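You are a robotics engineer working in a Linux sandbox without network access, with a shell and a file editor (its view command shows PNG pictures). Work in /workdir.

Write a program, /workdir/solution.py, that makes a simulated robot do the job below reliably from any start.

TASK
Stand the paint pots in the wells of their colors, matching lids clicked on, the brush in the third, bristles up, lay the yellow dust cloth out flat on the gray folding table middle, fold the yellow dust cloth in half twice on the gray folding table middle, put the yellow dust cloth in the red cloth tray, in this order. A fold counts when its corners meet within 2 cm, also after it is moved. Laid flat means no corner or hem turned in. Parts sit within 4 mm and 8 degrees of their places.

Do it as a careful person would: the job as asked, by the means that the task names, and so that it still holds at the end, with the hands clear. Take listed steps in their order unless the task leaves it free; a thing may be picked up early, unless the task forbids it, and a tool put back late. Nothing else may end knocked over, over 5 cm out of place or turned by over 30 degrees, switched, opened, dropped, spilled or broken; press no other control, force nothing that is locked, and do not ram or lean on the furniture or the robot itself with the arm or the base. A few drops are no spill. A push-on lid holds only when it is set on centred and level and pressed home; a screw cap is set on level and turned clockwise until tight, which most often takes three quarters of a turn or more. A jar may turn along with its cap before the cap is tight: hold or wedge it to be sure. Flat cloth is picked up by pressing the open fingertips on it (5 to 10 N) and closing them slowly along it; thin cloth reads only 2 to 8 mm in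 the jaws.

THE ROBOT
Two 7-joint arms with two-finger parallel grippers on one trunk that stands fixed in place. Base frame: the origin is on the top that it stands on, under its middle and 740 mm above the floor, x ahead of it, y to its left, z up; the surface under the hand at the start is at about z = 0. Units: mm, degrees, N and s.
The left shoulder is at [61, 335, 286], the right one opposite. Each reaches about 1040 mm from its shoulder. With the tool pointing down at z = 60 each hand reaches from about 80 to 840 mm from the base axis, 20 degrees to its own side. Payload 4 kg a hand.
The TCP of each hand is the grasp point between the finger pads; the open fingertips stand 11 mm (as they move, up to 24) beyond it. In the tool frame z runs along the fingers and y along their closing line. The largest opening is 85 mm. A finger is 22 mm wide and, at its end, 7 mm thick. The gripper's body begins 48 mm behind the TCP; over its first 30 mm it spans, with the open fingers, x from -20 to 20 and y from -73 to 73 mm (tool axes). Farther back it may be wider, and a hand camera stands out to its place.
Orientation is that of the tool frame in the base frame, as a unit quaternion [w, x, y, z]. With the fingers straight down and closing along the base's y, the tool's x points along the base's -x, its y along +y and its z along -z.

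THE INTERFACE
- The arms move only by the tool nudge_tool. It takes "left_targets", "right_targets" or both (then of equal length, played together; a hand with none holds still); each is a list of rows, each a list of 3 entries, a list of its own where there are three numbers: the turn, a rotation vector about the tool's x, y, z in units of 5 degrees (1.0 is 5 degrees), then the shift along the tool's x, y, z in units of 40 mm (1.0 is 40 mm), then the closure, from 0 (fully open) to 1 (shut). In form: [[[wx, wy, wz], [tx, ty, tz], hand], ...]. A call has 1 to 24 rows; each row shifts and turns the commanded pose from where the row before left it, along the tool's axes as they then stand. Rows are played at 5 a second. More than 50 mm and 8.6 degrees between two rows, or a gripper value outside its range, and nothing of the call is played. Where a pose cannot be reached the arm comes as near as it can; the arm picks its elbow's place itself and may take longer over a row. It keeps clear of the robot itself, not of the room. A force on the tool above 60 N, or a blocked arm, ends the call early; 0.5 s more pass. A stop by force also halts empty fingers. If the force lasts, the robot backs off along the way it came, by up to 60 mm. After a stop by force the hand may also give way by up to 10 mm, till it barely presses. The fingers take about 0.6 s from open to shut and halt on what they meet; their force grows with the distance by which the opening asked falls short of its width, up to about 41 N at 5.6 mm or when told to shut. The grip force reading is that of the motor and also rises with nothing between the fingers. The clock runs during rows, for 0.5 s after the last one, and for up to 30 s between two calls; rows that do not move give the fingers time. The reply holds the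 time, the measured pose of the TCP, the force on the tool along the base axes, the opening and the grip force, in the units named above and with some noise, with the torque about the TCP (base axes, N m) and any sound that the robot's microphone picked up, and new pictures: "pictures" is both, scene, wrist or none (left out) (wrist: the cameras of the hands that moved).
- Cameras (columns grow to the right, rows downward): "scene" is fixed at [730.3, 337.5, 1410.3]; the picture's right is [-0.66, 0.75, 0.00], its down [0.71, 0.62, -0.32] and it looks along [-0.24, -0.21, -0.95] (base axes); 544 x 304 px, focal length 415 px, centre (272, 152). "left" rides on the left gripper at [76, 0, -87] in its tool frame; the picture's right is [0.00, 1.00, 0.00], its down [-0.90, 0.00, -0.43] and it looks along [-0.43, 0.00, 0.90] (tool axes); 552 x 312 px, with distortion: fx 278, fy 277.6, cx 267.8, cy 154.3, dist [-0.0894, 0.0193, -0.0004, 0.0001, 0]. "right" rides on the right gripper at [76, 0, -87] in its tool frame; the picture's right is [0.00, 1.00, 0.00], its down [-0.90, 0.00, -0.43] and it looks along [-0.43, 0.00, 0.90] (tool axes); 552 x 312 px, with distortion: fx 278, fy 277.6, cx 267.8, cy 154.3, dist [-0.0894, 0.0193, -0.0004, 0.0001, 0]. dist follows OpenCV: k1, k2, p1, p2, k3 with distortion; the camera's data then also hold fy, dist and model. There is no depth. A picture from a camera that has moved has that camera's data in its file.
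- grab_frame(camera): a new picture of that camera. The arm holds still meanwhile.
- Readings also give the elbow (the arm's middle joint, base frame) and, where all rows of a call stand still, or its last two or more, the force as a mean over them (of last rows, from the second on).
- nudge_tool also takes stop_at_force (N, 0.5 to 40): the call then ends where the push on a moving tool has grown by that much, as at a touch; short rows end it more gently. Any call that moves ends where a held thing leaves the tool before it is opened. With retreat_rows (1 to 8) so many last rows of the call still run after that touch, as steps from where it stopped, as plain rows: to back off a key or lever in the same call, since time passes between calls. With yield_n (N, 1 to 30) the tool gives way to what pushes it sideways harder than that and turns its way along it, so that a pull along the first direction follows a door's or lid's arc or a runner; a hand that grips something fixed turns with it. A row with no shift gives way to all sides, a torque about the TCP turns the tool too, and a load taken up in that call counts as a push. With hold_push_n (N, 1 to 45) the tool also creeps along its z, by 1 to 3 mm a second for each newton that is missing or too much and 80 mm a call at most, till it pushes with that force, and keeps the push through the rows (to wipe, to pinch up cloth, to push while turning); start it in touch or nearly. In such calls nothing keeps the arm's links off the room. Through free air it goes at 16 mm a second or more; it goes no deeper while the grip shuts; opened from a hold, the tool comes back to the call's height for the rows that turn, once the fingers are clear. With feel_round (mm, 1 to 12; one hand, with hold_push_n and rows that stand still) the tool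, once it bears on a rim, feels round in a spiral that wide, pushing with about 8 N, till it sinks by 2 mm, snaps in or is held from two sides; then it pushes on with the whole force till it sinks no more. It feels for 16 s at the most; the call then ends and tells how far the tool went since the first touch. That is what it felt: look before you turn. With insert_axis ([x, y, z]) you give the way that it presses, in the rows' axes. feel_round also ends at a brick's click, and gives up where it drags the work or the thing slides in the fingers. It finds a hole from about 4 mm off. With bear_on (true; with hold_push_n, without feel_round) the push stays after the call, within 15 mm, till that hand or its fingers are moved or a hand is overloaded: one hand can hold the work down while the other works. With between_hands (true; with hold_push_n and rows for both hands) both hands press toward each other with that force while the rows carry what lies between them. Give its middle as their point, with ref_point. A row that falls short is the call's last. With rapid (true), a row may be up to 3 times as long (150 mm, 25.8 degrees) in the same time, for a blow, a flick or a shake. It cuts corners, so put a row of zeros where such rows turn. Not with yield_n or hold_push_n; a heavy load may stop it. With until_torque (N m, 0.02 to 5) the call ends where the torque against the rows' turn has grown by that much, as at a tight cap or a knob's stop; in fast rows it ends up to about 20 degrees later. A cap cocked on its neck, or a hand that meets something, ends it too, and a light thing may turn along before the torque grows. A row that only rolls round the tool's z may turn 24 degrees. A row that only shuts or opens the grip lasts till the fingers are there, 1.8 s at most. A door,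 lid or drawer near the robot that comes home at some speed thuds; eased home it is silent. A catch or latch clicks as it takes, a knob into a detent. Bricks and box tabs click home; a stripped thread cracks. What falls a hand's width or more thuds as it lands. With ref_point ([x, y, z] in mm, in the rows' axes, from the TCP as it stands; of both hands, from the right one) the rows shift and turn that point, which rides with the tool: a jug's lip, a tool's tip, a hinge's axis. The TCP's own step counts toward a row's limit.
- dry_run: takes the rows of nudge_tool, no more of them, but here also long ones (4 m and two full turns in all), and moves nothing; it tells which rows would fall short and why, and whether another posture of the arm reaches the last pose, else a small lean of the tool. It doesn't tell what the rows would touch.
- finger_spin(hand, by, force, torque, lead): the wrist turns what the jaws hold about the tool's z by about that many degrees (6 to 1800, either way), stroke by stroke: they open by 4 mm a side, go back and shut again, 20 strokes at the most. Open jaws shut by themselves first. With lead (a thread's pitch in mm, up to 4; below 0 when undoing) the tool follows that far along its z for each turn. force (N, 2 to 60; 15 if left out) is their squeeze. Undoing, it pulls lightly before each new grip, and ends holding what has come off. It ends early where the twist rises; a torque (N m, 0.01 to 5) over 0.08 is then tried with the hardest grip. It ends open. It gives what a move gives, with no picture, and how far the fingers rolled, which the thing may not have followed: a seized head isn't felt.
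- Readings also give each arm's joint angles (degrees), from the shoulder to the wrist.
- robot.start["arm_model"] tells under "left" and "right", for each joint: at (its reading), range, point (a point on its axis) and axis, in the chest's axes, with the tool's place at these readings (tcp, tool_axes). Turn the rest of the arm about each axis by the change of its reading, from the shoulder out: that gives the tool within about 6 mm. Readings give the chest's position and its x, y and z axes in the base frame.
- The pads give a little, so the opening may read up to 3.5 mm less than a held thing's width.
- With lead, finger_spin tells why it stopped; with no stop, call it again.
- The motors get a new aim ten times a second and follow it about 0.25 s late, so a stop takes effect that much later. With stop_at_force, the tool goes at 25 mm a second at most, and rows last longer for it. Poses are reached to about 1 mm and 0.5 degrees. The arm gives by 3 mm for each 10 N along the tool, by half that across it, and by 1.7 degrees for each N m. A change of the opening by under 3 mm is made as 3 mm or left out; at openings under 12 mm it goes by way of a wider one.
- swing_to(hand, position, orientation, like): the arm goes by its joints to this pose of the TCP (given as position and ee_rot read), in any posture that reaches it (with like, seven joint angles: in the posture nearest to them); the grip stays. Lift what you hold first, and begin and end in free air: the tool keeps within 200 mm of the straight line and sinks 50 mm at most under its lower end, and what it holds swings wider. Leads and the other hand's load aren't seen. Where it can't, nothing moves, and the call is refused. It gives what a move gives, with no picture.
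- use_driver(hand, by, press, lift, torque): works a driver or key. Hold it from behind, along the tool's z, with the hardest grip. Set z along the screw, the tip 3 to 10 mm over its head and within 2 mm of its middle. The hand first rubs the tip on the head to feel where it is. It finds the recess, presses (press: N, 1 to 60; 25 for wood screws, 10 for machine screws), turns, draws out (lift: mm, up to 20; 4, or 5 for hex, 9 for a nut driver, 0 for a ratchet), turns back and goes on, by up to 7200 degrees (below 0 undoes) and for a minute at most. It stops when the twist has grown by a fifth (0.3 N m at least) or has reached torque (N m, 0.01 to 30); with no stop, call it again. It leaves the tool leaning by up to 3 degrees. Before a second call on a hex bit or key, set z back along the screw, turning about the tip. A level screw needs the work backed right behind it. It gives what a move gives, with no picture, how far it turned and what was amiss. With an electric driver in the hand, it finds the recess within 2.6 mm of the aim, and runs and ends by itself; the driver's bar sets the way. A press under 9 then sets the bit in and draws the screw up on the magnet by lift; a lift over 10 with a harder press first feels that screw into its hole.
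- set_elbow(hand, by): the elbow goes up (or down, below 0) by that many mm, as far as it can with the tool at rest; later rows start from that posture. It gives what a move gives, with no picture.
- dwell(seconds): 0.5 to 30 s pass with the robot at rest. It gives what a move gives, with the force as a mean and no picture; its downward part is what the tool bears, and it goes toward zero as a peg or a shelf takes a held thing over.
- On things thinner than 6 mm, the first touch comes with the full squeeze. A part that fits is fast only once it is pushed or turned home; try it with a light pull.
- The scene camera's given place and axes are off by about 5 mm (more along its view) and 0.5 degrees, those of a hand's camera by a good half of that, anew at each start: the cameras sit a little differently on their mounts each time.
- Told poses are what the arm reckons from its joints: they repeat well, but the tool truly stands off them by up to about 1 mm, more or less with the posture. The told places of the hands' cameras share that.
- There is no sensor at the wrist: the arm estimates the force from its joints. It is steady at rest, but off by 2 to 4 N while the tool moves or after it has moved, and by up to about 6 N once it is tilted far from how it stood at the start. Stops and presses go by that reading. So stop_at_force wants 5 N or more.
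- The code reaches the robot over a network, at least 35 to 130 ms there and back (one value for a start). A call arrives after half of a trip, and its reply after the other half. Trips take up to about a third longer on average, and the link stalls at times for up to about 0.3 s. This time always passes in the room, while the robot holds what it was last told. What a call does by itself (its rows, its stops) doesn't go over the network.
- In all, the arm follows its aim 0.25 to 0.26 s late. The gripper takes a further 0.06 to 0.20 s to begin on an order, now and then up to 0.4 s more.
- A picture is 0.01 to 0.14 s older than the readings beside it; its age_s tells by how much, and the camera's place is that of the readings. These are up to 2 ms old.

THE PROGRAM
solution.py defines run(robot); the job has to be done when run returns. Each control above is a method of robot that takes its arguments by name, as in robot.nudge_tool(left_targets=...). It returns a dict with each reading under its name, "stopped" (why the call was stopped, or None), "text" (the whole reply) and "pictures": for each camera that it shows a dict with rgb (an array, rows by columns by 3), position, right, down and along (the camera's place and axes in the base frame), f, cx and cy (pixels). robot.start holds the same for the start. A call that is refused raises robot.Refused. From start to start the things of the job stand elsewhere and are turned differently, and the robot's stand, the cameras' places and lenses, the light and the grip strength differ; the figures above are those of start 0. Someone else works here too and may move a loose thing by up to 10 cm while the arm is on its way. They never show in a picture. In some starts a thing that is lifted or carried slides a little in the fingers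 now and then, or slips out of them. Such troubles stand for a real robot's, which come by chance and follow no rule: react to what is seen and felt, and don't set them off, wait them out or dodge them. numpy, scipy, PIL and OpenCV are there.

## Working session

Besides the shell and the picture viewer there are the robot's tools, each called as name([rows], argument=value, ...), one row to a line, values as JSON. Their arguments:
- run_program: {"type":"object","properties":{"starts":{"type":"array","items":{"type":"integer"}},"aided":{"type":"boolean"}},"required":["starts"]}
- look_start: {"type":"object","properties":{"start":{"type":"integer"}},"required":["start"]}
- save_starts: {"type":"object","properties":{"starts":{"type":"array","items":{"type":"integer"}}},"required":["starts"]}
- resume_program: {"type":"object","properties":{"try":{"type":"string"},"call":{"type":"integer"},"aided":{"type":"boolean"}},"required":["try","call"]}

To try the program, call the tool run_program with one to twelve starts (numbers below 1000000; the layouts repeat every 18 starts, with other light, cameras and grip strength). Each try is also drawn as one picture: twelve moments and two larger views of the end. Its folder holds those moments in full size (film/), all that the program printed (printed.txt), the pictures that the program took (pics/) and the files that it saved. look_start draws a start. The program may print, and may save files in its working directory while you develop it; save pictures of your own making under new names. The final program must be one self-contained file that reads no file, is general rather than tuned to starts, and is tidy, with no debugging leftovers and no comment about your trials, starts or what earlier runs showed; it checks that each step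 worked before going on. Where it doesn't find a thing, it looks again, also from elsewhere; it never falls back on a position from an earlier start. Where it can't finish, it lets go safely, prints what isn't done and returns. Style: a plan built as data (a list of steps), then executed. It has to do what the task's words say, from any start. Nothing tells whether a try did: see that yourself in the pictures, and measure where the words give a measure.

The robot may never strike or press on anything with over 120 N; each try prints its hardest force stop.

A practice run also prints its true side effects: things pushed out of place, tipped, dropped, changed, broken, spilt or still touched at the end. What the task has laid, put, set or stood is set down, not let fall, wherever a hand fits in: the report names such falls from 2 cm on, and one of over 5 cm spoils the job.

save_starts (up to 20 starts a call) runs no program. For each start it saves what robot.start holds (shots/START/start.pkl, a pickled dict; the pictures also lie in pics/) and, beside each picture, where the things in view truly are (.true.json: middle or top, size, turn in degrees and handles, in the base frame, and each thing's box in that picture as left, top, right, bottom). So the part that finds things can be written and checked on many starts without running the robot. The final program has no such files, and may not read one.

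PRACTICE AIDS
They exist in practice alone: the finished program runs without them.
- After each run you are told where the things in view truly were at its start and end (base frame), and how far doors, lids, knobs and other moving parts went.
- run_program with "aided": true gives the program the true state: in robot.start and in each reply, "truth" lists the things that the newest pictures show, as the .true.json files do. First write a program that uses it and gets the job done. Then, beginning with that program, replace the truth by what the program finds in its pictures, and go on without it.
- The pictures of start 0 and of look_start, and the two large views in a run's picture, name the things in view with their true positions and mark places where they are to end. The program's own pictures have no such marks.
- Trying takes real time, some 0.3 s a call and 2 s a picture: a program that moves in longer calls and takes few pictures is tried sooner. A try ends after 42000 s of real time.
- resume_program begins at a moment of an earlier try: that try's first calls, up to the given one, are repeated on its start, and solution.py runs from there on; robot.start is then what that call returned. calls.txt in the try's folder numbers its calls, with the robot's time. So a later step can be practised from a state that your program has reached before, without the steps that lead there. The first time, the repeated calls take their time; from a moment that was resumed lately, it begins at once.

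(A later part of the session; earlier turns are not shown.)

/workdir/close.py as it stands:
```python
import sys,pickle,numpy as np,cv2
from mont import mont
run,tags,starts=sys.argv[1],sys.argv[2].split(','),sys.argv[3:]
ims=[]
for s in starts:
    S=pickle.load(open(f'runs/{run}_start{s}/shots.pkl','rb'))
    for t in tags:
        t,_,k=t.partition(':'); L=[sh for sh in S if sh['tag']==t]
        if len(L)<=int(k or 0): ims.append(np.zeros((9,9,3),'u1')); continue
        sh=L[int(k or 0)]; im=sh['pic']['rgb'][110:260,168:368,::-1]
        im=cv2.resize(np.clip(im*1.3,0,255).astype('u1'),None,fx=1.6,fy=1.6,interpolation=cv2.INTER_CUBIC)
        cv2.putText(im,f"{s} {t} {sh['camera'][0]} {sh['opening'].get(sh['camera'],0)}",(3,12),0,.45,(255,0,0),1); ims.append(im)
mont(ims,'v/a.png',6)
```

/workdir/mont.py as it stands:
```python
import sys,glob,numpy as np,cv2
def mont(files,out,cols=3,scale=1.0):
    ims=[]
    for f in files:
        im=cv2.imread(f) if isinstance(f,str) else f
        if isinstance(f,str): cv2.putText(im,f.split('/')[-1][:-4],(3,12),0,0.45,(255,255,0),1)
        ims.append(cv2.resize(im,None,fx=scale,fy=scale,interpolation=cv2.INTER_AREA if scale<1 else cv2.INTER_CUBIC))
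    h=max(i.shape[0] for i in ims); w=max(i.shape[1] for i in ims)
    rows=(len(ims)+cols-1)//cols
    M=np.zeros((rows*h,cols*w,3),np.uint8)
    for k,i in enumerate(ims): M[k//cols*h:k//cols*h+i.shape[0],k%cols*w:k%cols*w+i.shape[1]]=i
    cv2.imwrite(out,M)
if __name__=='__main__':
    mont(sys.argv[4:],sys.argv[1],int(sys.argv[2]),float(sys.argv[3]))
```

run_program(starts=[12,28,48,46,84,64,120,138,156,174,192,210], aided=true)

```text
start 12: the program ran to its end; ended at 149 s after 74 calls; force stops 0; side effects: none; picture: runs/011_start12/film.png
truly, at the start (base frame, mm): cream paint pot middle [630.0, 234.0, 25.0], turned -31.0 degrees; green paint pot middle [548.0, 400.0, 25.0], turned 113.0 degrees; stubby touch-up brush middle [502.0, 121.0, 46.0], turned -142.0 degrees; cream pot lid middle [675.0, 363.0, 7.0], turned 12.0 degrees; green pot lid middle [458.0, 334.0, 7.0], turned 153.0 degrees; yellow dust cloth middle [278.0, 47.0, 18.0], its own corners [[327.0, 94.0, 1.0], [197.0, 115.0, 1.0], [180.0, -45.0, 2.0], [403.0, -5.0, 1.0]], 34% lying open; gray folding table middle top [250.0, 100.0, 0.0], turned -180.0 degrees; red cloth tray inside top [587.0, -51.0, 4.0], turned -162.0 degrees; red cloth tray middle [587.0, -51.0, 15.0], turned -162.0 degrees; pot holder middle [650.0, 134.0, 11.0], turned -180.0 degrees
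truly, at the end (base frame, mm): cream paint pot middle [630.0, 234.0, 25.0], turned -31.0 degrees; green paint pot middle [548.0, 400.0, 25.0], turned 113.0 degrees; stubby touch-up brush middle [502.0, 121.0, 46.0], turned -142.0 degrees; cream pot lid middle [675.0, 363.0, 7.0], turned 12.0 degrees; green pot lid middle [458.0, 334.0, 7.0], turned 153.0 degrees; yellow dust cloth middle [552.0, -51.0, 20.0], its own corners [[475.0, -47.0, 5.0], [511.0, 1.0, 21.0], [461.0, -99.0, 39.0], [487.0, -110.0, 1.0]], 26% lying open; gray folding table middle top [250.0, 100.0, 0.0], turned -180.0 degrees; red cloth tray inside top [587.0, -51.0, 4.0], turned -162.0 degrees; red cloth tray middle [587.0, -51.0, 15.0], turned -162.0 degrees; pot holder middle [650.0, 134.0, 11.0], turned -180.0 degrees

start 28: the program ran to its end; ended at 168 s after 78 calls; force stops 0; side effects: none; picture: runs/011_start28/film.png
truly, at the start (base frame, mm): cream paint pot middle [742.0, 256.0, 25.0], turned 121.0 degrees; green paint pot middle [640.0, 369.0, 25.0], turned 179.0 degrees; stubby touch-up brush middle [531.0, 38.0, 46.0], turned 158.0 degrees; cream pot lid middle [381.0, 368.0, 7.0], turned -70.0 degrees; green pot lid middle [498.0, 163.0, 7.0], turned -157.0 degrees; yellow dust cloth middle [259.0, 56.0, 22.0], its own corners [[262.0, 132.0, 1.0], [138.0, 107.0, 14.0], [199.0, -33.0, 1.0], [410.0, 22.0, 1.0]], 32% lying open; red cloth tray inside top [580.0, -134.0, 4.0], turned -176.0 degrees; red cloth tray middle [580.0, -134.0, 15.0], turned -176.0 degrees; pot holder middle [650.0, 134.0, 11.0], turned 180.0 degrees
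truly, at the end (base frame, mm): cream paint pot middle [742.0, 256.0, 25.0], turned 121.0 degrees; green paint pot middle [640.0, 369.0, 25.0], turned 179.0 degrees; stubby touch-up brush middle [531.0, 38.0, 46.0], turned 158.0 degrees; cream pot lid middle [381.0, 368.0, 7.0], turned -70.0 degrees; green pot lid middle [498.0, 163.0, 7.0], turned -157.0 degrees; yellow dust cloth middle [557.0, -137.0, 20.0], its own corners [[550.0, -230.0, 14.0], [561.0, -207.0, 5.0], [441.0, -175.0, 32.0], [445.0, -20.0, 3.0]], 36% lying open; gray folding table middle top [250.0, 100.0, 0.0], turned 180.0 degrees; red cloth tray inside top [580.0, -134.0, 4.0], turned -176.0 degrees; red cloth tray middle [580.0, -134.0, 15.0], turned -176.0 degrees; pot holder middle [650.0, 134.0, 11.0], turned 180.0 degrees

start 48: the program ran to its end; ended at 161 s after 75 calls; force stops 0; side effects: none; picture: runs/011_start48/film.png
truly, at the start (base frame, mm): cream paint pot middle [631.0, 234.0, 25.0], turned -31.0 degrees; green paint pot middle [548.0, 400.0, 25.0], turned 113.0 degrees; stubby touch-up brush middle [502.0, 121.0, 46.0], turned -142.0 degrees; cream pot lid middle [675.0, 363.0, 7.0], turned 12.0 degrees; green pot lid middle [458.0, 334.0, 7.0], turned 153.0 degrees; yellow dust cloth middle [278.0, 47.0, 18.0], its own corners [[327.0, 94.0, 1.0], [197.0, 115.0, 1.0], [180.0, -45.0, 2.0], [403.0, -5.0, 1.0]], 34% lying open; red cloth tray inside top [587.0, -51.0, 4.0], turned -162.0 degrees; red cloth tray middle [587.0, -51.0, 15.0], turned -162.0 degrees; pot holder middle [650.0, 134.0, 11.0], turned 180.0 degrees
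truly, at the end (base frame, mm): cream paint pot middle [631.0, 234.0, 25.0], turned -31.0 degrees; green paint pot middle [548.0, 400.0, 25.0], turned 113.0 degrees; stubby touch-up brush middle [502.0, 121.0, 46.0], turned -142.0 degrees; cream pot lid middle [675.0, 363.0, 7.0], turned 12.0 degrees; green pot lid middle [458.0, 334.0, 7.0], turned 153.0 degrees; yellow dust cloth middle [555.0, -59.0, 20.0], its own corners [[557.0, -72.0, 5.0], [471.0, -11.0, 15.0], [412.0, -91.0, 6.0], [494.0, -108.0, 11.0]], 31% lying open; gray folding table middle top [250.0, 100.0, 0.0], turned 180.0 degrees; red cloth tray inside top [587.0, -51.0, 4.0], turned -162.0 degrees; red cloth tray middle [587.0, -51.0, 15.0], turned -162.0 degrees; pot holder middle [650.0, 134.0, 11.0], turned 180.0 degrees

start 46: the program ran to its end; ended at 172 s after 78 calls; force stops 0; side effects: none; picture: runs/011_start46/film.png
truly, at the start (base frame, mm): cream paint pot middle [742.0, 256.0, 25.0], turned 121.0 degrees; green paint pot middle [640.0, 369.0, 25.0], turned 179.0 degrees; stubby touch-up brush middle [531.0, 38.0, 46.0], turned 158.0 degrees; cream pot lid middle [381.0, 368.0, 7.0], turned -70.0 degrees; green pot lid middle [498.0, 163.0, 7.0], turned -157.0 degrees; yellow dust cloth middle [259.0, 56.0, 22.0], its own corners [[262.0, 132.0, 1.0], [138.0, 107.0, 14.0], [199.0, -33.0, 1.0], [410.0, 22.0, 1.0]], 32% lying open; red cloth tray inside top [580.0, -134.0, 4.0], turned -176.0 degrees; red cloth tray middle [580.0, -134.0, 15.0], turned -176.0 degrees; pot holder middle [650.0, 134.0, 11.0], turned 180.0 degrees
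truly, at the end (base frame, mm): cream paint pot middle [742.0, 256.0, 25.0], turned 121.0 degrees; green paint pot middle [640.0, 369.0, 25.0], turned 179.0 degrees; stubby touch-up brush middle [531.0, 38.0, 46.0], turned 158.0 degrees; cream pot lid middle [381.0, 368.0, 7.0], turned -70.0 degrees; green pot lid middle [498.0, 163.0, 7.0], turned -157.0 degrees; yellow dust cloth middle [567.0, -152.0, 23.0], its own corners [[571.0, -82.0, 5.0], [547.0, -106.0, 5.0], [649.0, -147.0, 5.0], [619.0, -114.0, 5.0]], 21% lying open; gray folding table middle top [250.0, 100.0, 0.0], turned 180.0 degrees; red cloth tray inside top [580.0, -134.0, 4.0], turned -176.0 degrees; red cloth tray middle [580.0, -134.0, 15.0], turned -176.0 degrees; pot holder middle [650.0, 134.0, 11.0], turned 180.0 degrees

start 84: the program ran to its end; ended at 153 s after 73 calls; force stops 0; side effects: none; picture: runs/011_start84/film.png
truly, at the start (base frame, mm): cream paint pot middle [631.0, 234.0, 25.0], turned -31.0 degrees; green paint pot middle [548.0, 400.0, 25.0], turned 113.0 degrees; stubby touch-up brush middle [502.0, 121.0, 46.0], turned -142.0 degrees; cream pot lid middle [675.0, 363.0, 7.0], turned 12.0 degrees; green pot lid middle [458.0, 334.0, 7.0], turned 153.0 degrees; yellow dust cloth middle [278.0, 47.0, 18.0], its own corners [[327.0, 94.0, 1.0], [197.0, 115.0, 1.0], [180.0, -45.0, 2.0], [403.0, -5.0, 1.0]], 34% lying open; gray folding table middle top [250.0, 100.0, 0.0], turned 180.0 degrees; red cloth tray inside top [587.0, -51.0, 4.0], turned -162.0 degrees; red cloth tray middle [587.0, -51.0, 15.0], turned -162.0 degrees; pot holder middle [650.0, 134.0, 11.0], turned 180.0 degrees
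truly, at the end (base frame, mm): cream paint pot middle [631.0, 234.0, 25.0], turned -31.0 degrees; green paint pot middle [548.0, 400.0, 25.0], turned 113.0 degrees; stubby touch-up brush middle [502.0, 121.0, 46.0], turned -142.0 degrees; cream pot lid middle [675.0, 363.0, 7.0], turned 12.0 degrees; green pot lid middle [458.0, 334.0, 7.0], turned 153.0 degrees; yellow dust cloth middle [569.0, -52.0, 25.0], its own corners [[593.0, 49.0, 5.0], [529.0, -7.0, 21.0], [595.0, -49.0, 5.0], [647.0, -28.0, 15.0]], 22% lying open; gray folding table middle top [250.0, 100.0, 0.0], turned 180.0 degrees; red cloth tray inside top [587.0, -51.0, 4.0], turned -162.0 degrees; red cloth tray middle [587.0, -51.0, 15.0], turned -162.0 degrees; pot holder middle [650.0, 134.0, 11.0], turned 180.0 degrees
truly, parts that move: glue gun trigger slides from 0 (shut) to 12 (open) mm: -0 at the start, -0 to -0 on the way, -0 at the end

start 64: the program ran to its end; ended at 182 s after 78 calls; force stops 0; side effects: none; picture: runs/011_start64/film.png
truly, at the start (base frame, mm): cream paint pot middle [742.0, 256.0, 25.0], turned 121.0 degrees; green paint pot middle [640.0, 369.0, 25.0], turned 179.0 degrees; stubby touch-up brush middle [531.0, 38.0, 46.0], turned 158.0 degrees; cream pot lid middle [381.0, 368.0, 7.0], turned -70.0 degrees; green pot lid middle [498.0, 163.0, 7.0], turned -157.0 degrees; yellow dust cloth middle [259.0, 56.0, 22.0], its own corners [[262.0, 132.0, 1.0], [138.0, 107.0, 14.0], [199.0, -33.0, 1.0], [410.0, 22.0, 1.0]], 32% lying open; gray folding table middle top [250.0, 100.0, 0.0], turned 180.0 degrees; red cloth tray inside top [580.0, -134.0, 4.0], turned -176.0 degrees; red cloth tray middle [580.0, -134.0, 15.0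], turned -176.0 degrees; pot holder middle [650.0, 134.0, 11.0], turned 180.0 degrees
truly, at the end (base frame, mm): cream paint pot middle [742.0, 256.0, 25.0], turned 121.0 degrees; green paint pot middle [640.0, 369.0, 25.0], turned 179.0 degrees; stubby touch-up brush middle [531.0, 38.0, 46.0], turned 158.0 degrees; cream pot lid middle [381.0, 368.0, 7.0], turned -70.0 degrees; green pot lid middle [498.0, 163.0, 7.0], turned -157.0 degrees; yellow dust cloth middle [577.0, -142.0, 8.0], its own corners [[545.0, -221.0, 15.0], [525.0, -231.0, 5.0], [504.0, -232.0, 5.0], [524.0, -213.0, 17.0]], 30% lying open; gray folding table middle top [250.0, 100.0, 0.0], turned 180.0 degrees; red cloth tray inside top [580.0, -134.0, 4.0], turned -176.0 degrees; red cloth tray middle [580.0, -134.0, 15.0], turned -176.0 degrees; pot holder middle [650.0, 134.0, 11.0], turned 180.0 degrees

start 120: the program ran to its end; ended at 149 s after 71 calls; force stops 0; side effects: none; picture: runs/011_start120/film.png
truly, at the start (base frame, mm): cream paint pot middle [631.0, 234.0, 25.0], turned -31.0 degrees; green paint pot middle [548.0, 400.0, 25.0], turned 113.0 degrees; stubby touch-up brush middle [502.0, 121.0, 46.0], turned -142.0 degrees; cream pot lid middle [675.0, 363.0, 7.0], turned 12.0 degrees; green pot lid middle [458.0, 334.0, 7.0], turned 153.0 degrees; yellow dust cloth middle [278.0, 47.0, 18.0], its own corners [[327.0, 94.0, 1.0], [197.0, 115.0, 1.0], [180.0, -45.0, 2.0], [403.0, -5.0, 1.0]], 34% lying open; red cloth tray inside top [587.0, -51.0, 4.0], turned -162.0 degrees; red cloth tray middle [587.0, -51.0, 15.0], turned -162.0 degrees; pot holder middle [650.0, 134.0, 11.0], turned 180.0 degrees
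truly, at the end (base frame, mm): cream paint pot middle [631.0, 234.0, 25.0], turned -31.0 degrees; green paint pot middle [548.0, 400.0, 25.0], turned 113.0 degrees; stubby touch-up brush middle [502.0, 121.0, 46.0], turned -142.0 degrees; cream pot lid middle [675.0, 363.0, 7.0], turned 12.0 degrees; green pot lid middle [458.0, 334.0, 7.0], turned 153.0 degrees; yellow dust cloth middle [587.0, -37.0, 15.0], its own corners [[590.0, 54.0, 56.0], [496.0, -1.0, 5.0], [538.0, 2.0, 10.0], [582.0, 47.0, 48.0]], 26% lying open; gray folding table middle top [250.0, 100.0, 0.0], turned 180.0 degrees; red cloth tray inside top [587.0, -51.0, 4.0], turned -162.0 degrees; red cloth tray middle [587.0, -51.0, 15.0], turned -162.0 degrees; pot holder middle [650.0, 134.0, 11.0], turned 180.0 degrees

start 138: the program ran to its end; ended at 160 s after 73 calls; force stops 0; side effects: none; picture: runs/011_start138/film.png
truly, at the start (base frame, mm): cream paint pot middle [631.0, 234.0, 25.0], turned -31.0 degrees; green paint pot middle [548.0, 400.0, 25.0], turned 113.0 degrees; stubby touch-up brush middle [502.0, 121.0, 46.0], turned -142.0 degrees; cream pot lid middle [675.0, 363.0, 7.0], turned 12.0 degrees; green pot lid middle [458.0, 334.0, 7.0], turned 153.0 degrees; yellow dust cloth middle [278.0, 47.0, 18.0], its own corners [[327.0, 94.0, 1.0], [197.0, 115.0, 1.0], [180.0, -45.0, 2.0], [403.0, -5.0, 1.0]], 34% lying open; gray folding table middle top [250.0, 100.0, 0.0], turned 180.0 degrees; red cloth tray inside top [587.0, -51.0, 4.0], turned -162.0 degrees; red cloth tray middle [587.0, -51.0, 15.0], turned -162.0 degrees; pot holder middle [650.0, 134.0, 11.0], turned 180.0 degrees
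truly, at the end (base frame, mm): cream paint pot middle [631.0, 234.0, 25.0], turned -31.0 degrees; green paint pot middle [548.0, 400.0, 25.0], turned 113.0 degrees; stubby touch-up brush middle [502.0, 121.0, 46.0], turned -142.0 degrees; cream pot lid middle [675.0, 363.0, 7.0], turned 12.0 degrees; green pot lid middle [458.0, 334.0, 7.0], turned 153.0 degrees; yellow dust cloth middle [611.0, -57.0, 23.0], its own corners [[608.0, 18.0, 5.0], [591.0, -28.0, 6.0], [577.0, -38.0, 5.0], [647.0, -57.0, 27.0]], 19% lying open; gray folding table middle top [250.0, 100.0, 0.0], turned 180.0 degrees; red cloth tray inside top [587.0, -51.0, 4.0], turned -162.0 degrees; red cloth tray middle [587.0, -51.0, 15.0], turned -162.0 degrees; pot holder middle [650.0, 134.0, 11.0], turned 180.0 degrees
truly, parts that move: glue gun trigger slides from 0 (shut) to 12 (open) mm: -0 at the start, -0 to -0 on the way, -0 at the end

start 156: the program ran to its end; ended at 160 s after 71 calls; force stops 0; side effects: none; picture: runs/011_start156/film.png
truly, at the start (base frame, mm): cream paint pot middle [631.0, 234.0, 25.0], turned -31.0 degrees; green paint pot middle [548.0, 400.0, 25.0], turned 113.0 degrees; stubby touch-up brush middle [502.0, 121.0, 46.0], turned -142.0 degrees; cream pot lid middle [675.0, 363.0, 7.0], turned 12.0 degrees; green pot lid middle [458.0, 334.0, 7.0], turned 153.0 degrees; yellow dust cloth middle [278.0, 47.0, 18.0], its own corners [[327.0, 94.0, 1.0], [197.0, 115.0, 1.0], [180.0, -45.0, 2.0], [403.0, -5.0, 1.0]], 34% lying open; red cloth tray inside top [587.0, -51.0, 4.0], turned -162.0 degrees; red cloth tray middle [587.0, -51.0, 15.0], turned -162.0 degrees; pot holder middle [650.0, 134.0, 11.0], turned 180.0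 degrees
truly, at the end (base frame, mm): cream paint pot middle [631.0, 234.0, 25.0], turned -31.0 degrees; green paint pot middle [548.0, 400.0, 25.0], turned 113.0 degrees; stubby touch-up brush middle [502.0, 121.0, 46.0], turned -142.0 degrees; cream pot lid middle [675.0, 363.0, 7.0], turned 12.0 degrees; green pot lid middle [458.0, 334.0, 7.0], turned 153.0 degrees; yellow dust cloth middle [568.0, 8.0, 25.0], its own corners [[520.0, 103.0, 5.0], [575.0, -14.0, 32.0], [577.0, -7.0, 44.0], [566.0, 70.0, 23.0]], 23% lying open; gray folding table middle top [250.0, 100.0, 0.0], turned 180.0 degrees; red cloth tray inside top [587.0, -51.0, 4.0], turned -162.0 degrees; red cloth tray middle [587.0, -51.0, 15.0], turned -162.0 degrees; pot holder middle [650.0, 134.0, 11.0], turned 180.0 degrees
truly, parts that move: glue gun trigger slides from 0 (shut) to 12 (open) mm: -0 at the start, -0 to -0 on the way, -0 at the end

start 174: the program ran to its end; ended at 151 s after 78 calls; force stops 0; side effects: none; picture: runs/011_start174/film.png
truly, at the start (base frame, mm): cream paint pot middle [630.0, 234.0, 25.0], turned -31.0 degrees; green paint pot middle [548.0, 400.0, 25.0], turned 113.0 degrees; stubby touch-up brush middle [502.0, 121.0, 46.0], turned -142.0 degrees; cream pot lid middle [675.0, 363.0, 7.0], turned 12.0 degrees; green pot lid middle [458.0, 334.0, 7.0], turned 153.0 degrees; yellow dust cloth middle [278.0, 47.0, 18.0], its own corners [[327.0, 94.0, 1.0], [197.0, 115.0, 1.0], [180.0, -45.0, 2.0], [403.0, -5.0, 1.0]], 34% lying open; gray folding table middle top [250.0, 100.0, 0.0], turned -180.0 degrees; red cloth tray inside top [587.0, -51.0, 4.0], turned -162.0 degrees; red cloth tray middle [587.0, -51.0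, 15.0], turned -162.0 degrees; pot holder middle [650.0, 134.0, 11.0], turned -180.0 degrees
truly, at the end (base frame, mm): cream paint pot middle [630.0, 234.0, 25.0], turned -31.0 degrees; green paint pot middle [548.0, 400.0, 25.0], turned 113.0 degrees; stubby touch-up brush middle [502.0, 121.0, 46.0], turned -142.0 degrees; cream pot lid middle [675.0, 363.0, 7.0], turned 12.0 degrees; green pot lid middle [458.0, 334.0, 7.0], turned 153.0 degrees; yellow dust cloth middle [583.0, -49.0, 17.0], its own corners [[518.0, 1.0, 5.0], [513.0, -6.0, 12.0], [489.0, -18.0, 14.0], [492.0, -19.0, 5.0]], 24% lying open; gray folding table middle top [250.0, 100.0, 0.0], turned -180.0 degrees; red cloth tray inside top [587.0, -51.0, 4.0], turned -162.0 degrees; red cloth tray middle [587.0, -51.0, 15.0], turned -162.0 degrees; pot holder middle [650.0, 134.0, 11.0], turned -180.0 degrees

start 192: the program ran to its end; ended at 150 s after 73 calls; force stops 0; side effects: none; picture: runs/011_start192/film.png
truly, at the start (base frame, mm): cream paint pot middle [631.0, 234.0, 25.0], turned -31.0 degrees; green paint pot middle [548.0, 400.0, 25.0], turned 113.0 degrees; stubby touch-up brush middle [502.0, 121.0, 46.0], turned -142.0 degrees; cream pot lid middle [675.0, 363.0, 7.0], turned 12.0 degrees; green pot lid middle [458.0, 334.0, 7.0], turned 153.0 degrees; yellow dust cloth middle [278.0, 47.0, 18.0], its own corners [[327.0, 94.0, 1.0], [197.0, 115.0, 1.0], [180.0, -45.0, 2.0], [403.0, -5.0, 1.0]], 34% lying open; red cloth tray inside top [587.0, -51.0, 4.0], turned -162.0 degrees; red cloth tray middle [587.0, -51.0, 15.0], turned -162.0 degrees; pot holder middle [650.0, 134.0, 11.0], turned 180.0 degrees
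truly, at the end (base frame, mm): cream paint pot middle [631.0, 234.0, 25.0], turned -31.0 degrees; green paint pot middle [548.0, 400.0, 25.0], turned 113.0 degrees; stubby touch-up brush middle [502.0, 121.0, 46.0], turned -142.0 degrees; cream pot lid middle [675.0, 363.0, 7.0], turned 12.0 degrees; green pot lid middle [458.0, 334.0, 7.0], turned 153.0 degrees; yellow dust cloth middle [591.0, -25.0, 22.0], its own corners [[545.0, 80.0, 25.0], [569.0, -55.0, 17.0], [579.0, -68.0, 28.0], [536.0, 56.0, 46.0]], 24% lying open; gray folding table middle top [250.0, 100.0, 0.0], turned 180.0 degrees; red cloth tray inside top [587.0, -51.0, 4.0], turned -162.0 degrees; red cloth tray middle [587.0, -51.0, 15.0], turned -162.0 degrees; pot holder middle [650.0, 134.0, 11.0], turned 180.0 degrees
truly, parts that move: glue gun trigger slides from 0 (shut) to 12 (open) mm: -0 at the start, -0 to -0 on the way, -0 at the end

start 210: the program ran to its end; ended at 159 s after 77 calls; force stops 0; side effects: none; picture: runs/011_start210/film.png
truly, at the start (base frame, mm): cream paint pot middle [630.0, 234.0, 25.0], turned -31.0 degrees; green paint pot middle [548.0, 400.0, 25.0], turned 113.0 degrees; stubby touch-up brush middle [502.0, 121.0, 46.0], turned -142.0 degrees; cream pot lid middle [675.0, 363.0, 7.0], turned 12.0 degrees; green pot lid middle [458.0, 334.0, 7.0], turned 153.0 degrees; yellow dust cloth middle [278.0, 47.0, 18.0], its own corners [[327.0, 94.0, 1.0], [197.0, 115.0, 1.0], [180.0, -45.0, 2.0], [403.0, -5.0, 1.0]], 34% lying open; gray folding table middle top [250.0, 100.0, 0.0], turned -180.0 degrees; red cloth tray inside top [587.0, -51.0, 4.0], turned -162.0 degrees; red cloth tray middle [587.0, -51.0, 15.0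], turned -162.0 degrees; pot holder middle [650.0, 134.0, 11.0], turned -180.0 degrees
truly, at the end (base frame, mm): cream paint pot middle [630.0, 234.0, 25.0], turned -31.0 degrees; green paint pot middle [548.0, 400.0, 25.0], turned 113.0 degrees; stubby touch-up brush middle [502.0, 121.0, 46.0], turned -142.0 degrees; cream pot lid middle [675.0, 363.0, 7.0], turned 12.0 degrees; green pot lid middle [458.0, 334.0, 7.0], turned 153.0 degrees; yellow dust cloth middle [552.0, -65.0, 20.0], its own corners [[534.0, 0.0, 11.0], [516.0, 3.0, 11.0], [428.0, -99.0, 10.0], [482.0, -93.0, 4.0]], 32% lying open; gray folding table middle top [250.0, 100.0, 0.0], turned -180.0 degrees; red cloth tray inside top [587.0, -51.0, 4.0], turned -162.0 degrees; red cloth tray middle [587.0, -51.0, 15.0], turned -162.0 degrees; pot holder middle [650.0, 134.0, 11.0], turned -180.0 degrees
```

```bash
cd /workdir; for s in 12 28 48 46 84 64 120 138 156 174 192 210; do echo == $s; grep -E "VARIANT|RES |GRIP (fold2|carry|tray)|NO PLAN" runs/011_start$s/log.txt | tr '\n' ' ' | sed 's/  */ /g; s/\. / /g; s/RES/\n  /g' | cut -c1-220; echo; done; python3 show.py 011 fold2,carry 130 1 6
```

```text
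== 12
VARIANT 1 22 25 0 56 
   fold1 [-4 -4.] [-4 -1.] GRIP fold2 [4.9, 4.9] 
   fold2 spread 18 along [ 4 8 -9 -3.] side [ 3 3 -2 -5.] GRIP carry [1.9] 
   carry spread 89 along [-48 -29 39 39.] side [-23 46 -12 -11.] GRIP tray [1.9] 
   tray spread 114 along [ -3 46 -32 -11.] side [ 19 53 -27 -45.] 

== 28
VARIANT 1 32 25 0 50 
   fold1 [ 3 -4.] [-1 -5.] GRIP fold2 [2.5, 2.8] 
   fold2 spread 144 along [ -5 0 59 -54.] side [-56 -42 19 79.] GRIP carry [2.0] 
   carry spread 146 along [-38 -31 82 -14.] side [-51 -45 3 93.] GRIP tray [3.9] 
   tray spread 235 along [ 46 58 -59 -44.] side [-75 -53 -13 141.] 

== 48
VARIANT 1 22 40 0 62 
   fold1 [-5 -4.] [-4 -1.] GRIP fold2 [8.8, 13.2] 
   fold2 spread 100 along [ 4 0 -48 42.] side [ 45 35 -40 -41.] GRIP carry [2.0] 
   carry spread 121 along [ 29 -5 -60 36.] side [ 54 32 -20 -66.] GRIP tray [2.4] 
   tray spread 146 along [ 69 6 -74 -2.] side [-24 60 3 -39.] 

== 46
VARIANT 1 32 40 0 56 
   fold1 [ 3 -4.] [-1 -3.] GRIP fold2 [2.9, 2.4] 
   fold2 spread 86 along [ 1 11 19 -30.] side [-38 -39 41 36.] GRIP carry [10.1] 
   carry spread 137 along [ 19 66 -39 -46.] side [-21 -40 47 13.] GRIP tray [7.2] 
   tray spread 110 along [ 23 49 -50 -22.] side [-32 -10 38 3.] 

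== 84
VARIANT 1 27 25 0 50 
   fold1 [-9 0.] [-9 -2.] GRIP fold2 [3.6, 2.4] 
   fold2 spread 95 along [ 6 -8 -24 26.] side [ 41 24 -49 -17.] GRIP carry [2.0] 
   carry spread 134 along [ 56 4 -66 8.] side [ 43 10 -12 -41.] GRIP tray [4.8] 
   tray spread 120 along [-20 58 9 -47.] side [-54 -21 40 36.] 

== 64
VARIANT 1 42 25 0 62 
   fold1 [-11 -9.] [ -4 -11.] GRIP fold2 [6.0, 4.8] 
   fold2 spread 44 along [-9 22 -5 -8.] side [ 16 -15 -15 14.] GRIP carry [3.2] 
   carry spread 41 along [ 2 20 -16 -5.] side [ 7 1 -19 11.] GRIP tray [5.2] 
   tray spread 42 along [ 21 0 -21 0.] side [ 2 -7 -6 11.] 

== 120
VARIANT 1 27 40 0 56 
   fold1 [-4 -4.] [-4 -2.] GRIP fold2 [4.4, 4.8] 
   fold2 spread 19 along [ 5 8 -9 -4.] side [ 2 6 -3 -6.] GRIP carry [3.5] 
   carry spread 59 along [ 27 -32 -1 5.] side [ 5 9 -4 -9.] GRIP tray [4.8] 
   tray spread 109 along [-45 61 20 -36.] side [-15 8 18 -11.] 

== 138
VARIANT 1 42 40 0 50 
   fold1 [-7 -1.] [-7 -1.] GRIP fold2 [4.0, 2.4] 
   fold2 spread 80 along [ 1 -7 -6 11.] side [ 38 30 -26 -42.] GRIP carry [12.4] 
   carry spread 106 along [ 63 -18 -42 -3.] side [ 18 11 3 -31.] GRIP tray [5.6] 
   tray spread 85 along [ 16 -15 -31 30.] side [ 41 3 -2 -42.] 

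== 156
VARIANT 1 27 32 22 62 
   fold1 [-4 -5.] [-4 -1.] GRIP fold2 [3.5, 12.2] 
   fold2 spread 123 along [-10 0 -30 38.] side [ 56 50 -64 -42.] GRIP carry [2.1] 
   carry spread 118 along [ 35 -34 -37 35.] side [ 43 38 -51 -31.] GRIP tray [3.5] 
   tray spread 129 along [ 17 1 -3 -16.] side [-74 54 48 -28.] 

== 174
VARIANT 1 36 32 22 56 
   fold1 [-4 -5.] [-5 -3.] GRIP fold2 [3.7, 8.7] 
   fold2 spread 21 along [ 6 9 -10 -5.] side [ 5 6 -3 -7.] GRIP carry [3.7] 
   carry spread 28 along [ 3 15 -9 -9.] side [ 3 8 -2 -9.] GRIP tray [2.8] 
   tray spread 35 along [ 18 11 -16 -13.] side [ 6 1 -3 -5.] 

== 192
VARIANT 1 17 32 0 50 
   fold1 [-3 -5.] [-4 -1.] GRIP fold2 [5.2, 3.2] 
   fold2 spread 25 along [ 12 -10 -10 8.] side [ 7 -7 -2 1.] GRIP carry [4.8] 
   carry spread 47 along [ 18 -21 -8 10.] side [19 -8 -8 -2.] GRIP tray [2.4] 
   tray spread 152 along [-12 7 1 4.] side [-77 59 74 -57.] 

== 210
VARIANT 2 27 32 0 62 
   fold1 [-4 -4.] [-4 -1.] GRIP fold2 [3.6, 13.2] 
   fold2 spread 97 along [ 1 9 -33 22.] side [ 43 42 -32 -52.] GRIP carry [2.4, 2.4] 
   carry spread 98 along [ 19 -3 -40 24.] side [ 30 40 -15 -54.] GRIP tray [2.4] 
   tray spread 145 along [ 56 40 -75 -22.] side [ 31 40 -30 -41.] 
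```

View /workdir/v/a.png

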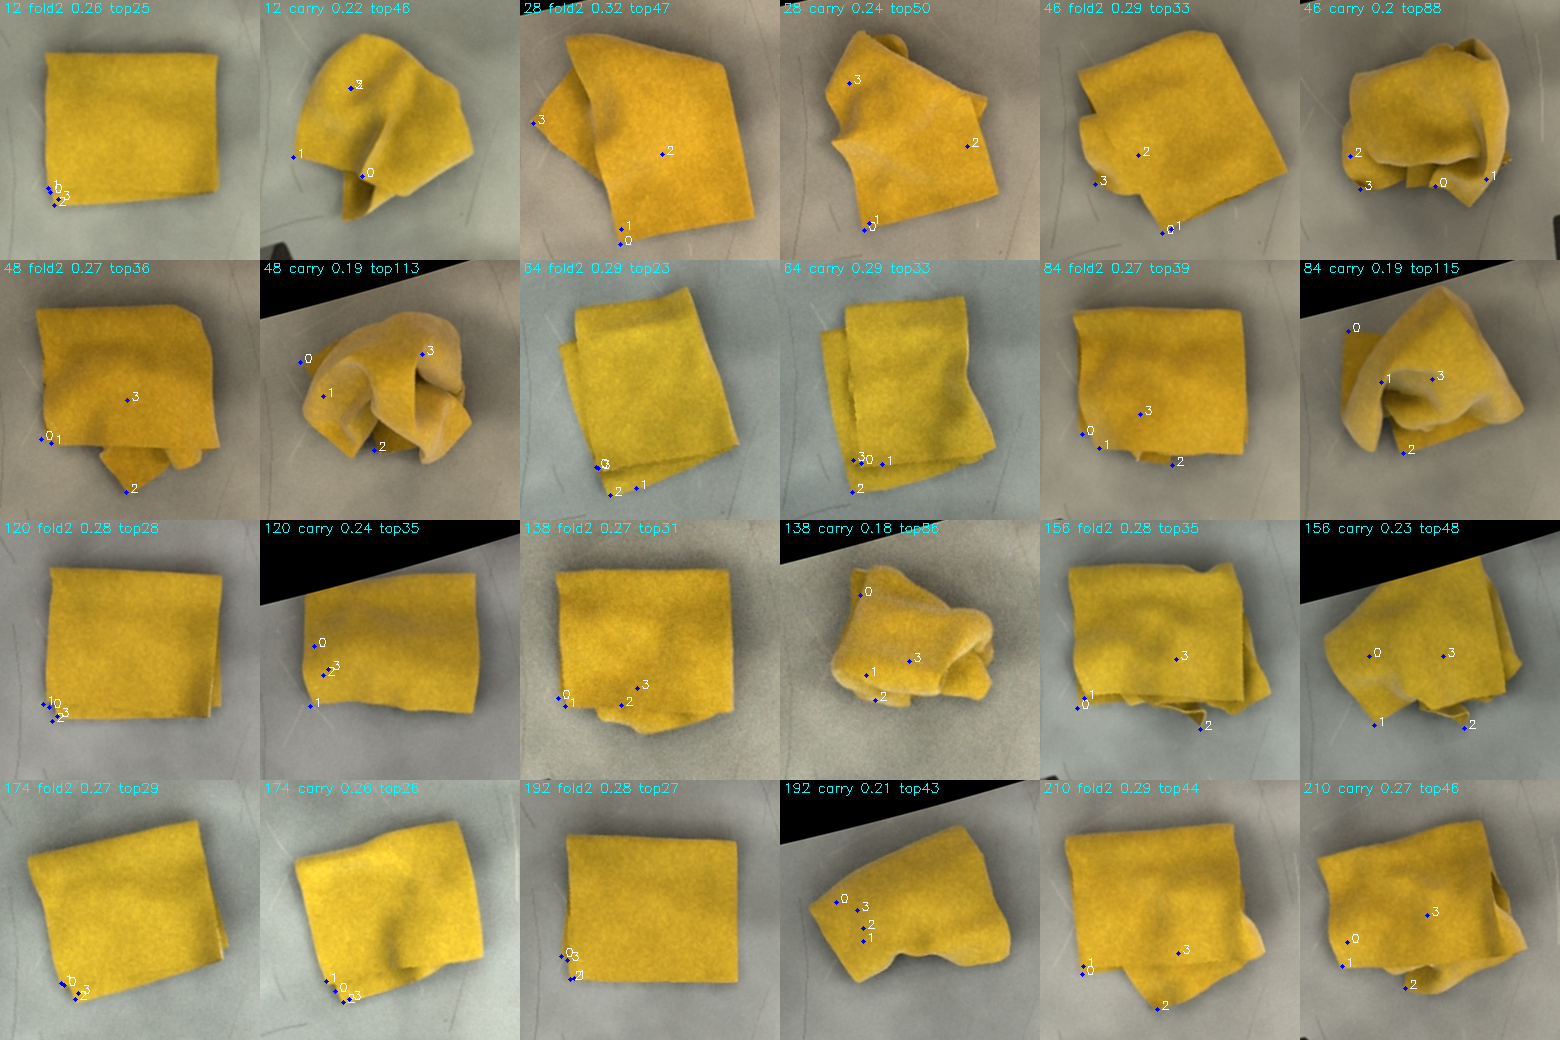

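```bash
cd /workdir && python3 close.py 011 fold2a:0,fold2b:0,fold2c:0,fold2a:1,fold2b:1,fold2c:1 12 48 84 46 156 174; for s in 12 48 84 46 156 174; do echo == $s; grep -E "PLAN fold2|CLOTH fold(1|2[abc])" runs/011_start$s/log.txt | awk '!seen[$0]++' | cut -c1-250; done
```

```text
== 12
CLOTH fold1 [[388, 153, 6], [114, 152, 7], [110, 151, 6], [384, 149, 4]] open 0.52 top 9.0
PLAN fold2 2.6 cpu 0 [[372.0, 181.0], [372.0, 19.0], [248.0, 19.0], [248.0, 181.0]] out 0.0 {'right': [249.0, 0.0, 24.0, -90.0, -0.0, -0.0, 56.0], 'left': [249.0, 137.0, 24.0, 90.0, 0.0, 0.0, 56.0]}
CLOTH fold2a [[388, 153, 6], [114, 152, 7], [110, 151, 6], [384, 149, 4]] open 0.52 top 8.0
CLOTH fold2b [[365, 159, 5], [143, 155, 6], [131, 153, 5], [362, 155, 3]] open 0.44 top 26.0
CLOTH fold2c [[362, 155, 6], [147, 150, 7], [133, 145, 6], [359, 151, 4]] open 0.42 top 45.0
== 48
CLOTH fold1 [[391, 151, 5], [116, 152, 6], [112, 151, 5], [386, 147, 3]] open 0.51 top 13.0
PLAN fold2 2.6 cpu 0 [[370.0, 181.0], [370.0, 19.0], [250.0, 19.0], [250.0, 181.0]] out 0.0 {'right': [250.0, 0.0, 22.0, -91.0, -0.0, -0.0, 62.0], 'left': [251.0, 136.0, 22.0, 89.0, 0.0, 0.0, 62.0]}
CLOTH fold2a [[390, 152, 5], [117, 152, 6], [112, 151, 5], [386, 147, 3]] open 0.53 top 11.0
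CLOTH fold2b [[367, 151, 5], [141, 150, 6], [135, 150, 5], [364, 147, 3]] open 0.43 top 26.0
CLOTH fold2c [[370, 149, 6], [146, 151, 7], [135, 149, 6], [368, 145, 4]] open 0.43 top 47.0
== 84
CLOTH fold1 [[397, 147, 4], [122, 153, 6], [113, 151, 7], [388, 147, 4]] open 0.53 top 12.0
PLAN fold2 2.6 cpu 0 [[373.0, 181.0], [373.0, 19.0], [247.0, 19.0], [247.0, 181.0]] out 0.0 {'right': [252.0, 1.0, 25.0, -91.0, -0.0, -0.0, 50.0], 'left': [255.0, 136.0, 25.0, 89.0, 0.0, 0.0, 50.0]}
CLOTH fold2a [[397, 147, 4], [122, 153, 6], [113, 151, 7], [388, 147, 4]] open 0.52 top 13.0
CLOTH fold2b [[376, 150, 6], [141, 154, 6], [132, 154, 5], [372, 149, 4]] open 0.45 top 23.0
CLOTH fold2c [[368, 151, 7], [135, 149, 6], [123, 147, 5], [371, 147, 5]] open 0.46 top 42.0
CLOTH fold2c [[368, 151, 7], [135, 149, 6], [123, 147, 5], [371, 147, 5]] open 0.45 top 42.0
== 46
CLOTH fold1 [[224, 227, 7], [158, -38, 4], [157, -41, 3], [227, 223, 4]] open 0.52 top 13.0
PLAN fold2 1.5 cpu 0 [[352.0, 88.0], [210.0, 6.0], [148.0, 112.0], [290.0, 194.0]] out 0.0 {'right': [339.0, 55.0, 24.0, -14.0, 0.0, -0.0, 56.0], 'left': [205.0, 89.0, 24.0, -194.0, -0.0, 0.0, 56.0]}
CLOTH fold2a [[222, 225, 7], [158, -37, 5], [157, -41, 3], [225, 221, 5]] open 0.52 top 10.0
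CLOTH fold2b [[218, 206, 7], [166, -20, 5], [163, -24, 3], [219, 203, 5]] open 0.44 top 25.0
CLOTH fold2c [[227, 204, 7], [167, -14, 6], [166, -23, 4], [228, 202, 5]] open 0.43 top 44.0
== 156
CLOTH fold1 [[391, 153, 6], [116, 154, 3], [112, 153, 2], [387, 148, 3]] open 0.52 top 14.0
PLAN fold2 2.6 cpu 0 [[370.0, 181.0], [370.0, 19.0], [250.0, 19.0], [250.0, 181.0]] out 0.0 {'right': [250.0, 1.0, 22.0, -91.0, -0.0, -0.0, 62.0], 'left': [251.0, 138.0, 22.0, 89.0, 0.0, 0.0, 62.0]}
CLOTH fold2a [[391, 152, 6], [116, 154, 3], [112, 153, 2], [387, 148, 3]] open 0.52 top 11.0
CLOTH fold2b [[366, 147, 5], [140, 149, 3], [135, 148, 2], [364, 143, 3]] open 0.41 top 22.0
CLOTH fold2c [[367, 148, 6], [146, 147, 3], [141, 146, 2], [365, 144, 3]] open 0.4 top 44.0
== 174
CLOTH fold1 [[385, 187, 5], [121, 114, 6], [116, 111, 6], [381, 182, 3]] open 0.52 top 13.0
PLAN fold2 2.3 cpu 0 [[348.0, 195.0], [391.0, 37.0], [272.0, 5.0], [229.0, 163.0]] out 0.0 {'right': [291.0, 2.0, 24.0, -75.0, 0.0, -0.0, 56.0], 'left': [254.0, 135.0, 24.0, 105.0, -0.0, 0.0, 56.0]}
CLOTH fold2a [[385, 187, 5], [121, 114, 6], [116, 111, 6], [381, 182, 3]] open 0.52 top 12.0
CLOTH fold2b [[363, 184, 5], [144, 124, 7], [138, 121, 6], [359, 180, 3]] open 0.45 top 24.0
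CLOTH fold2c [[353, 184, 6], [150, 130, 5], [140, 125, 4], [352, 179, 3]] open 0.42 top 46.0
```

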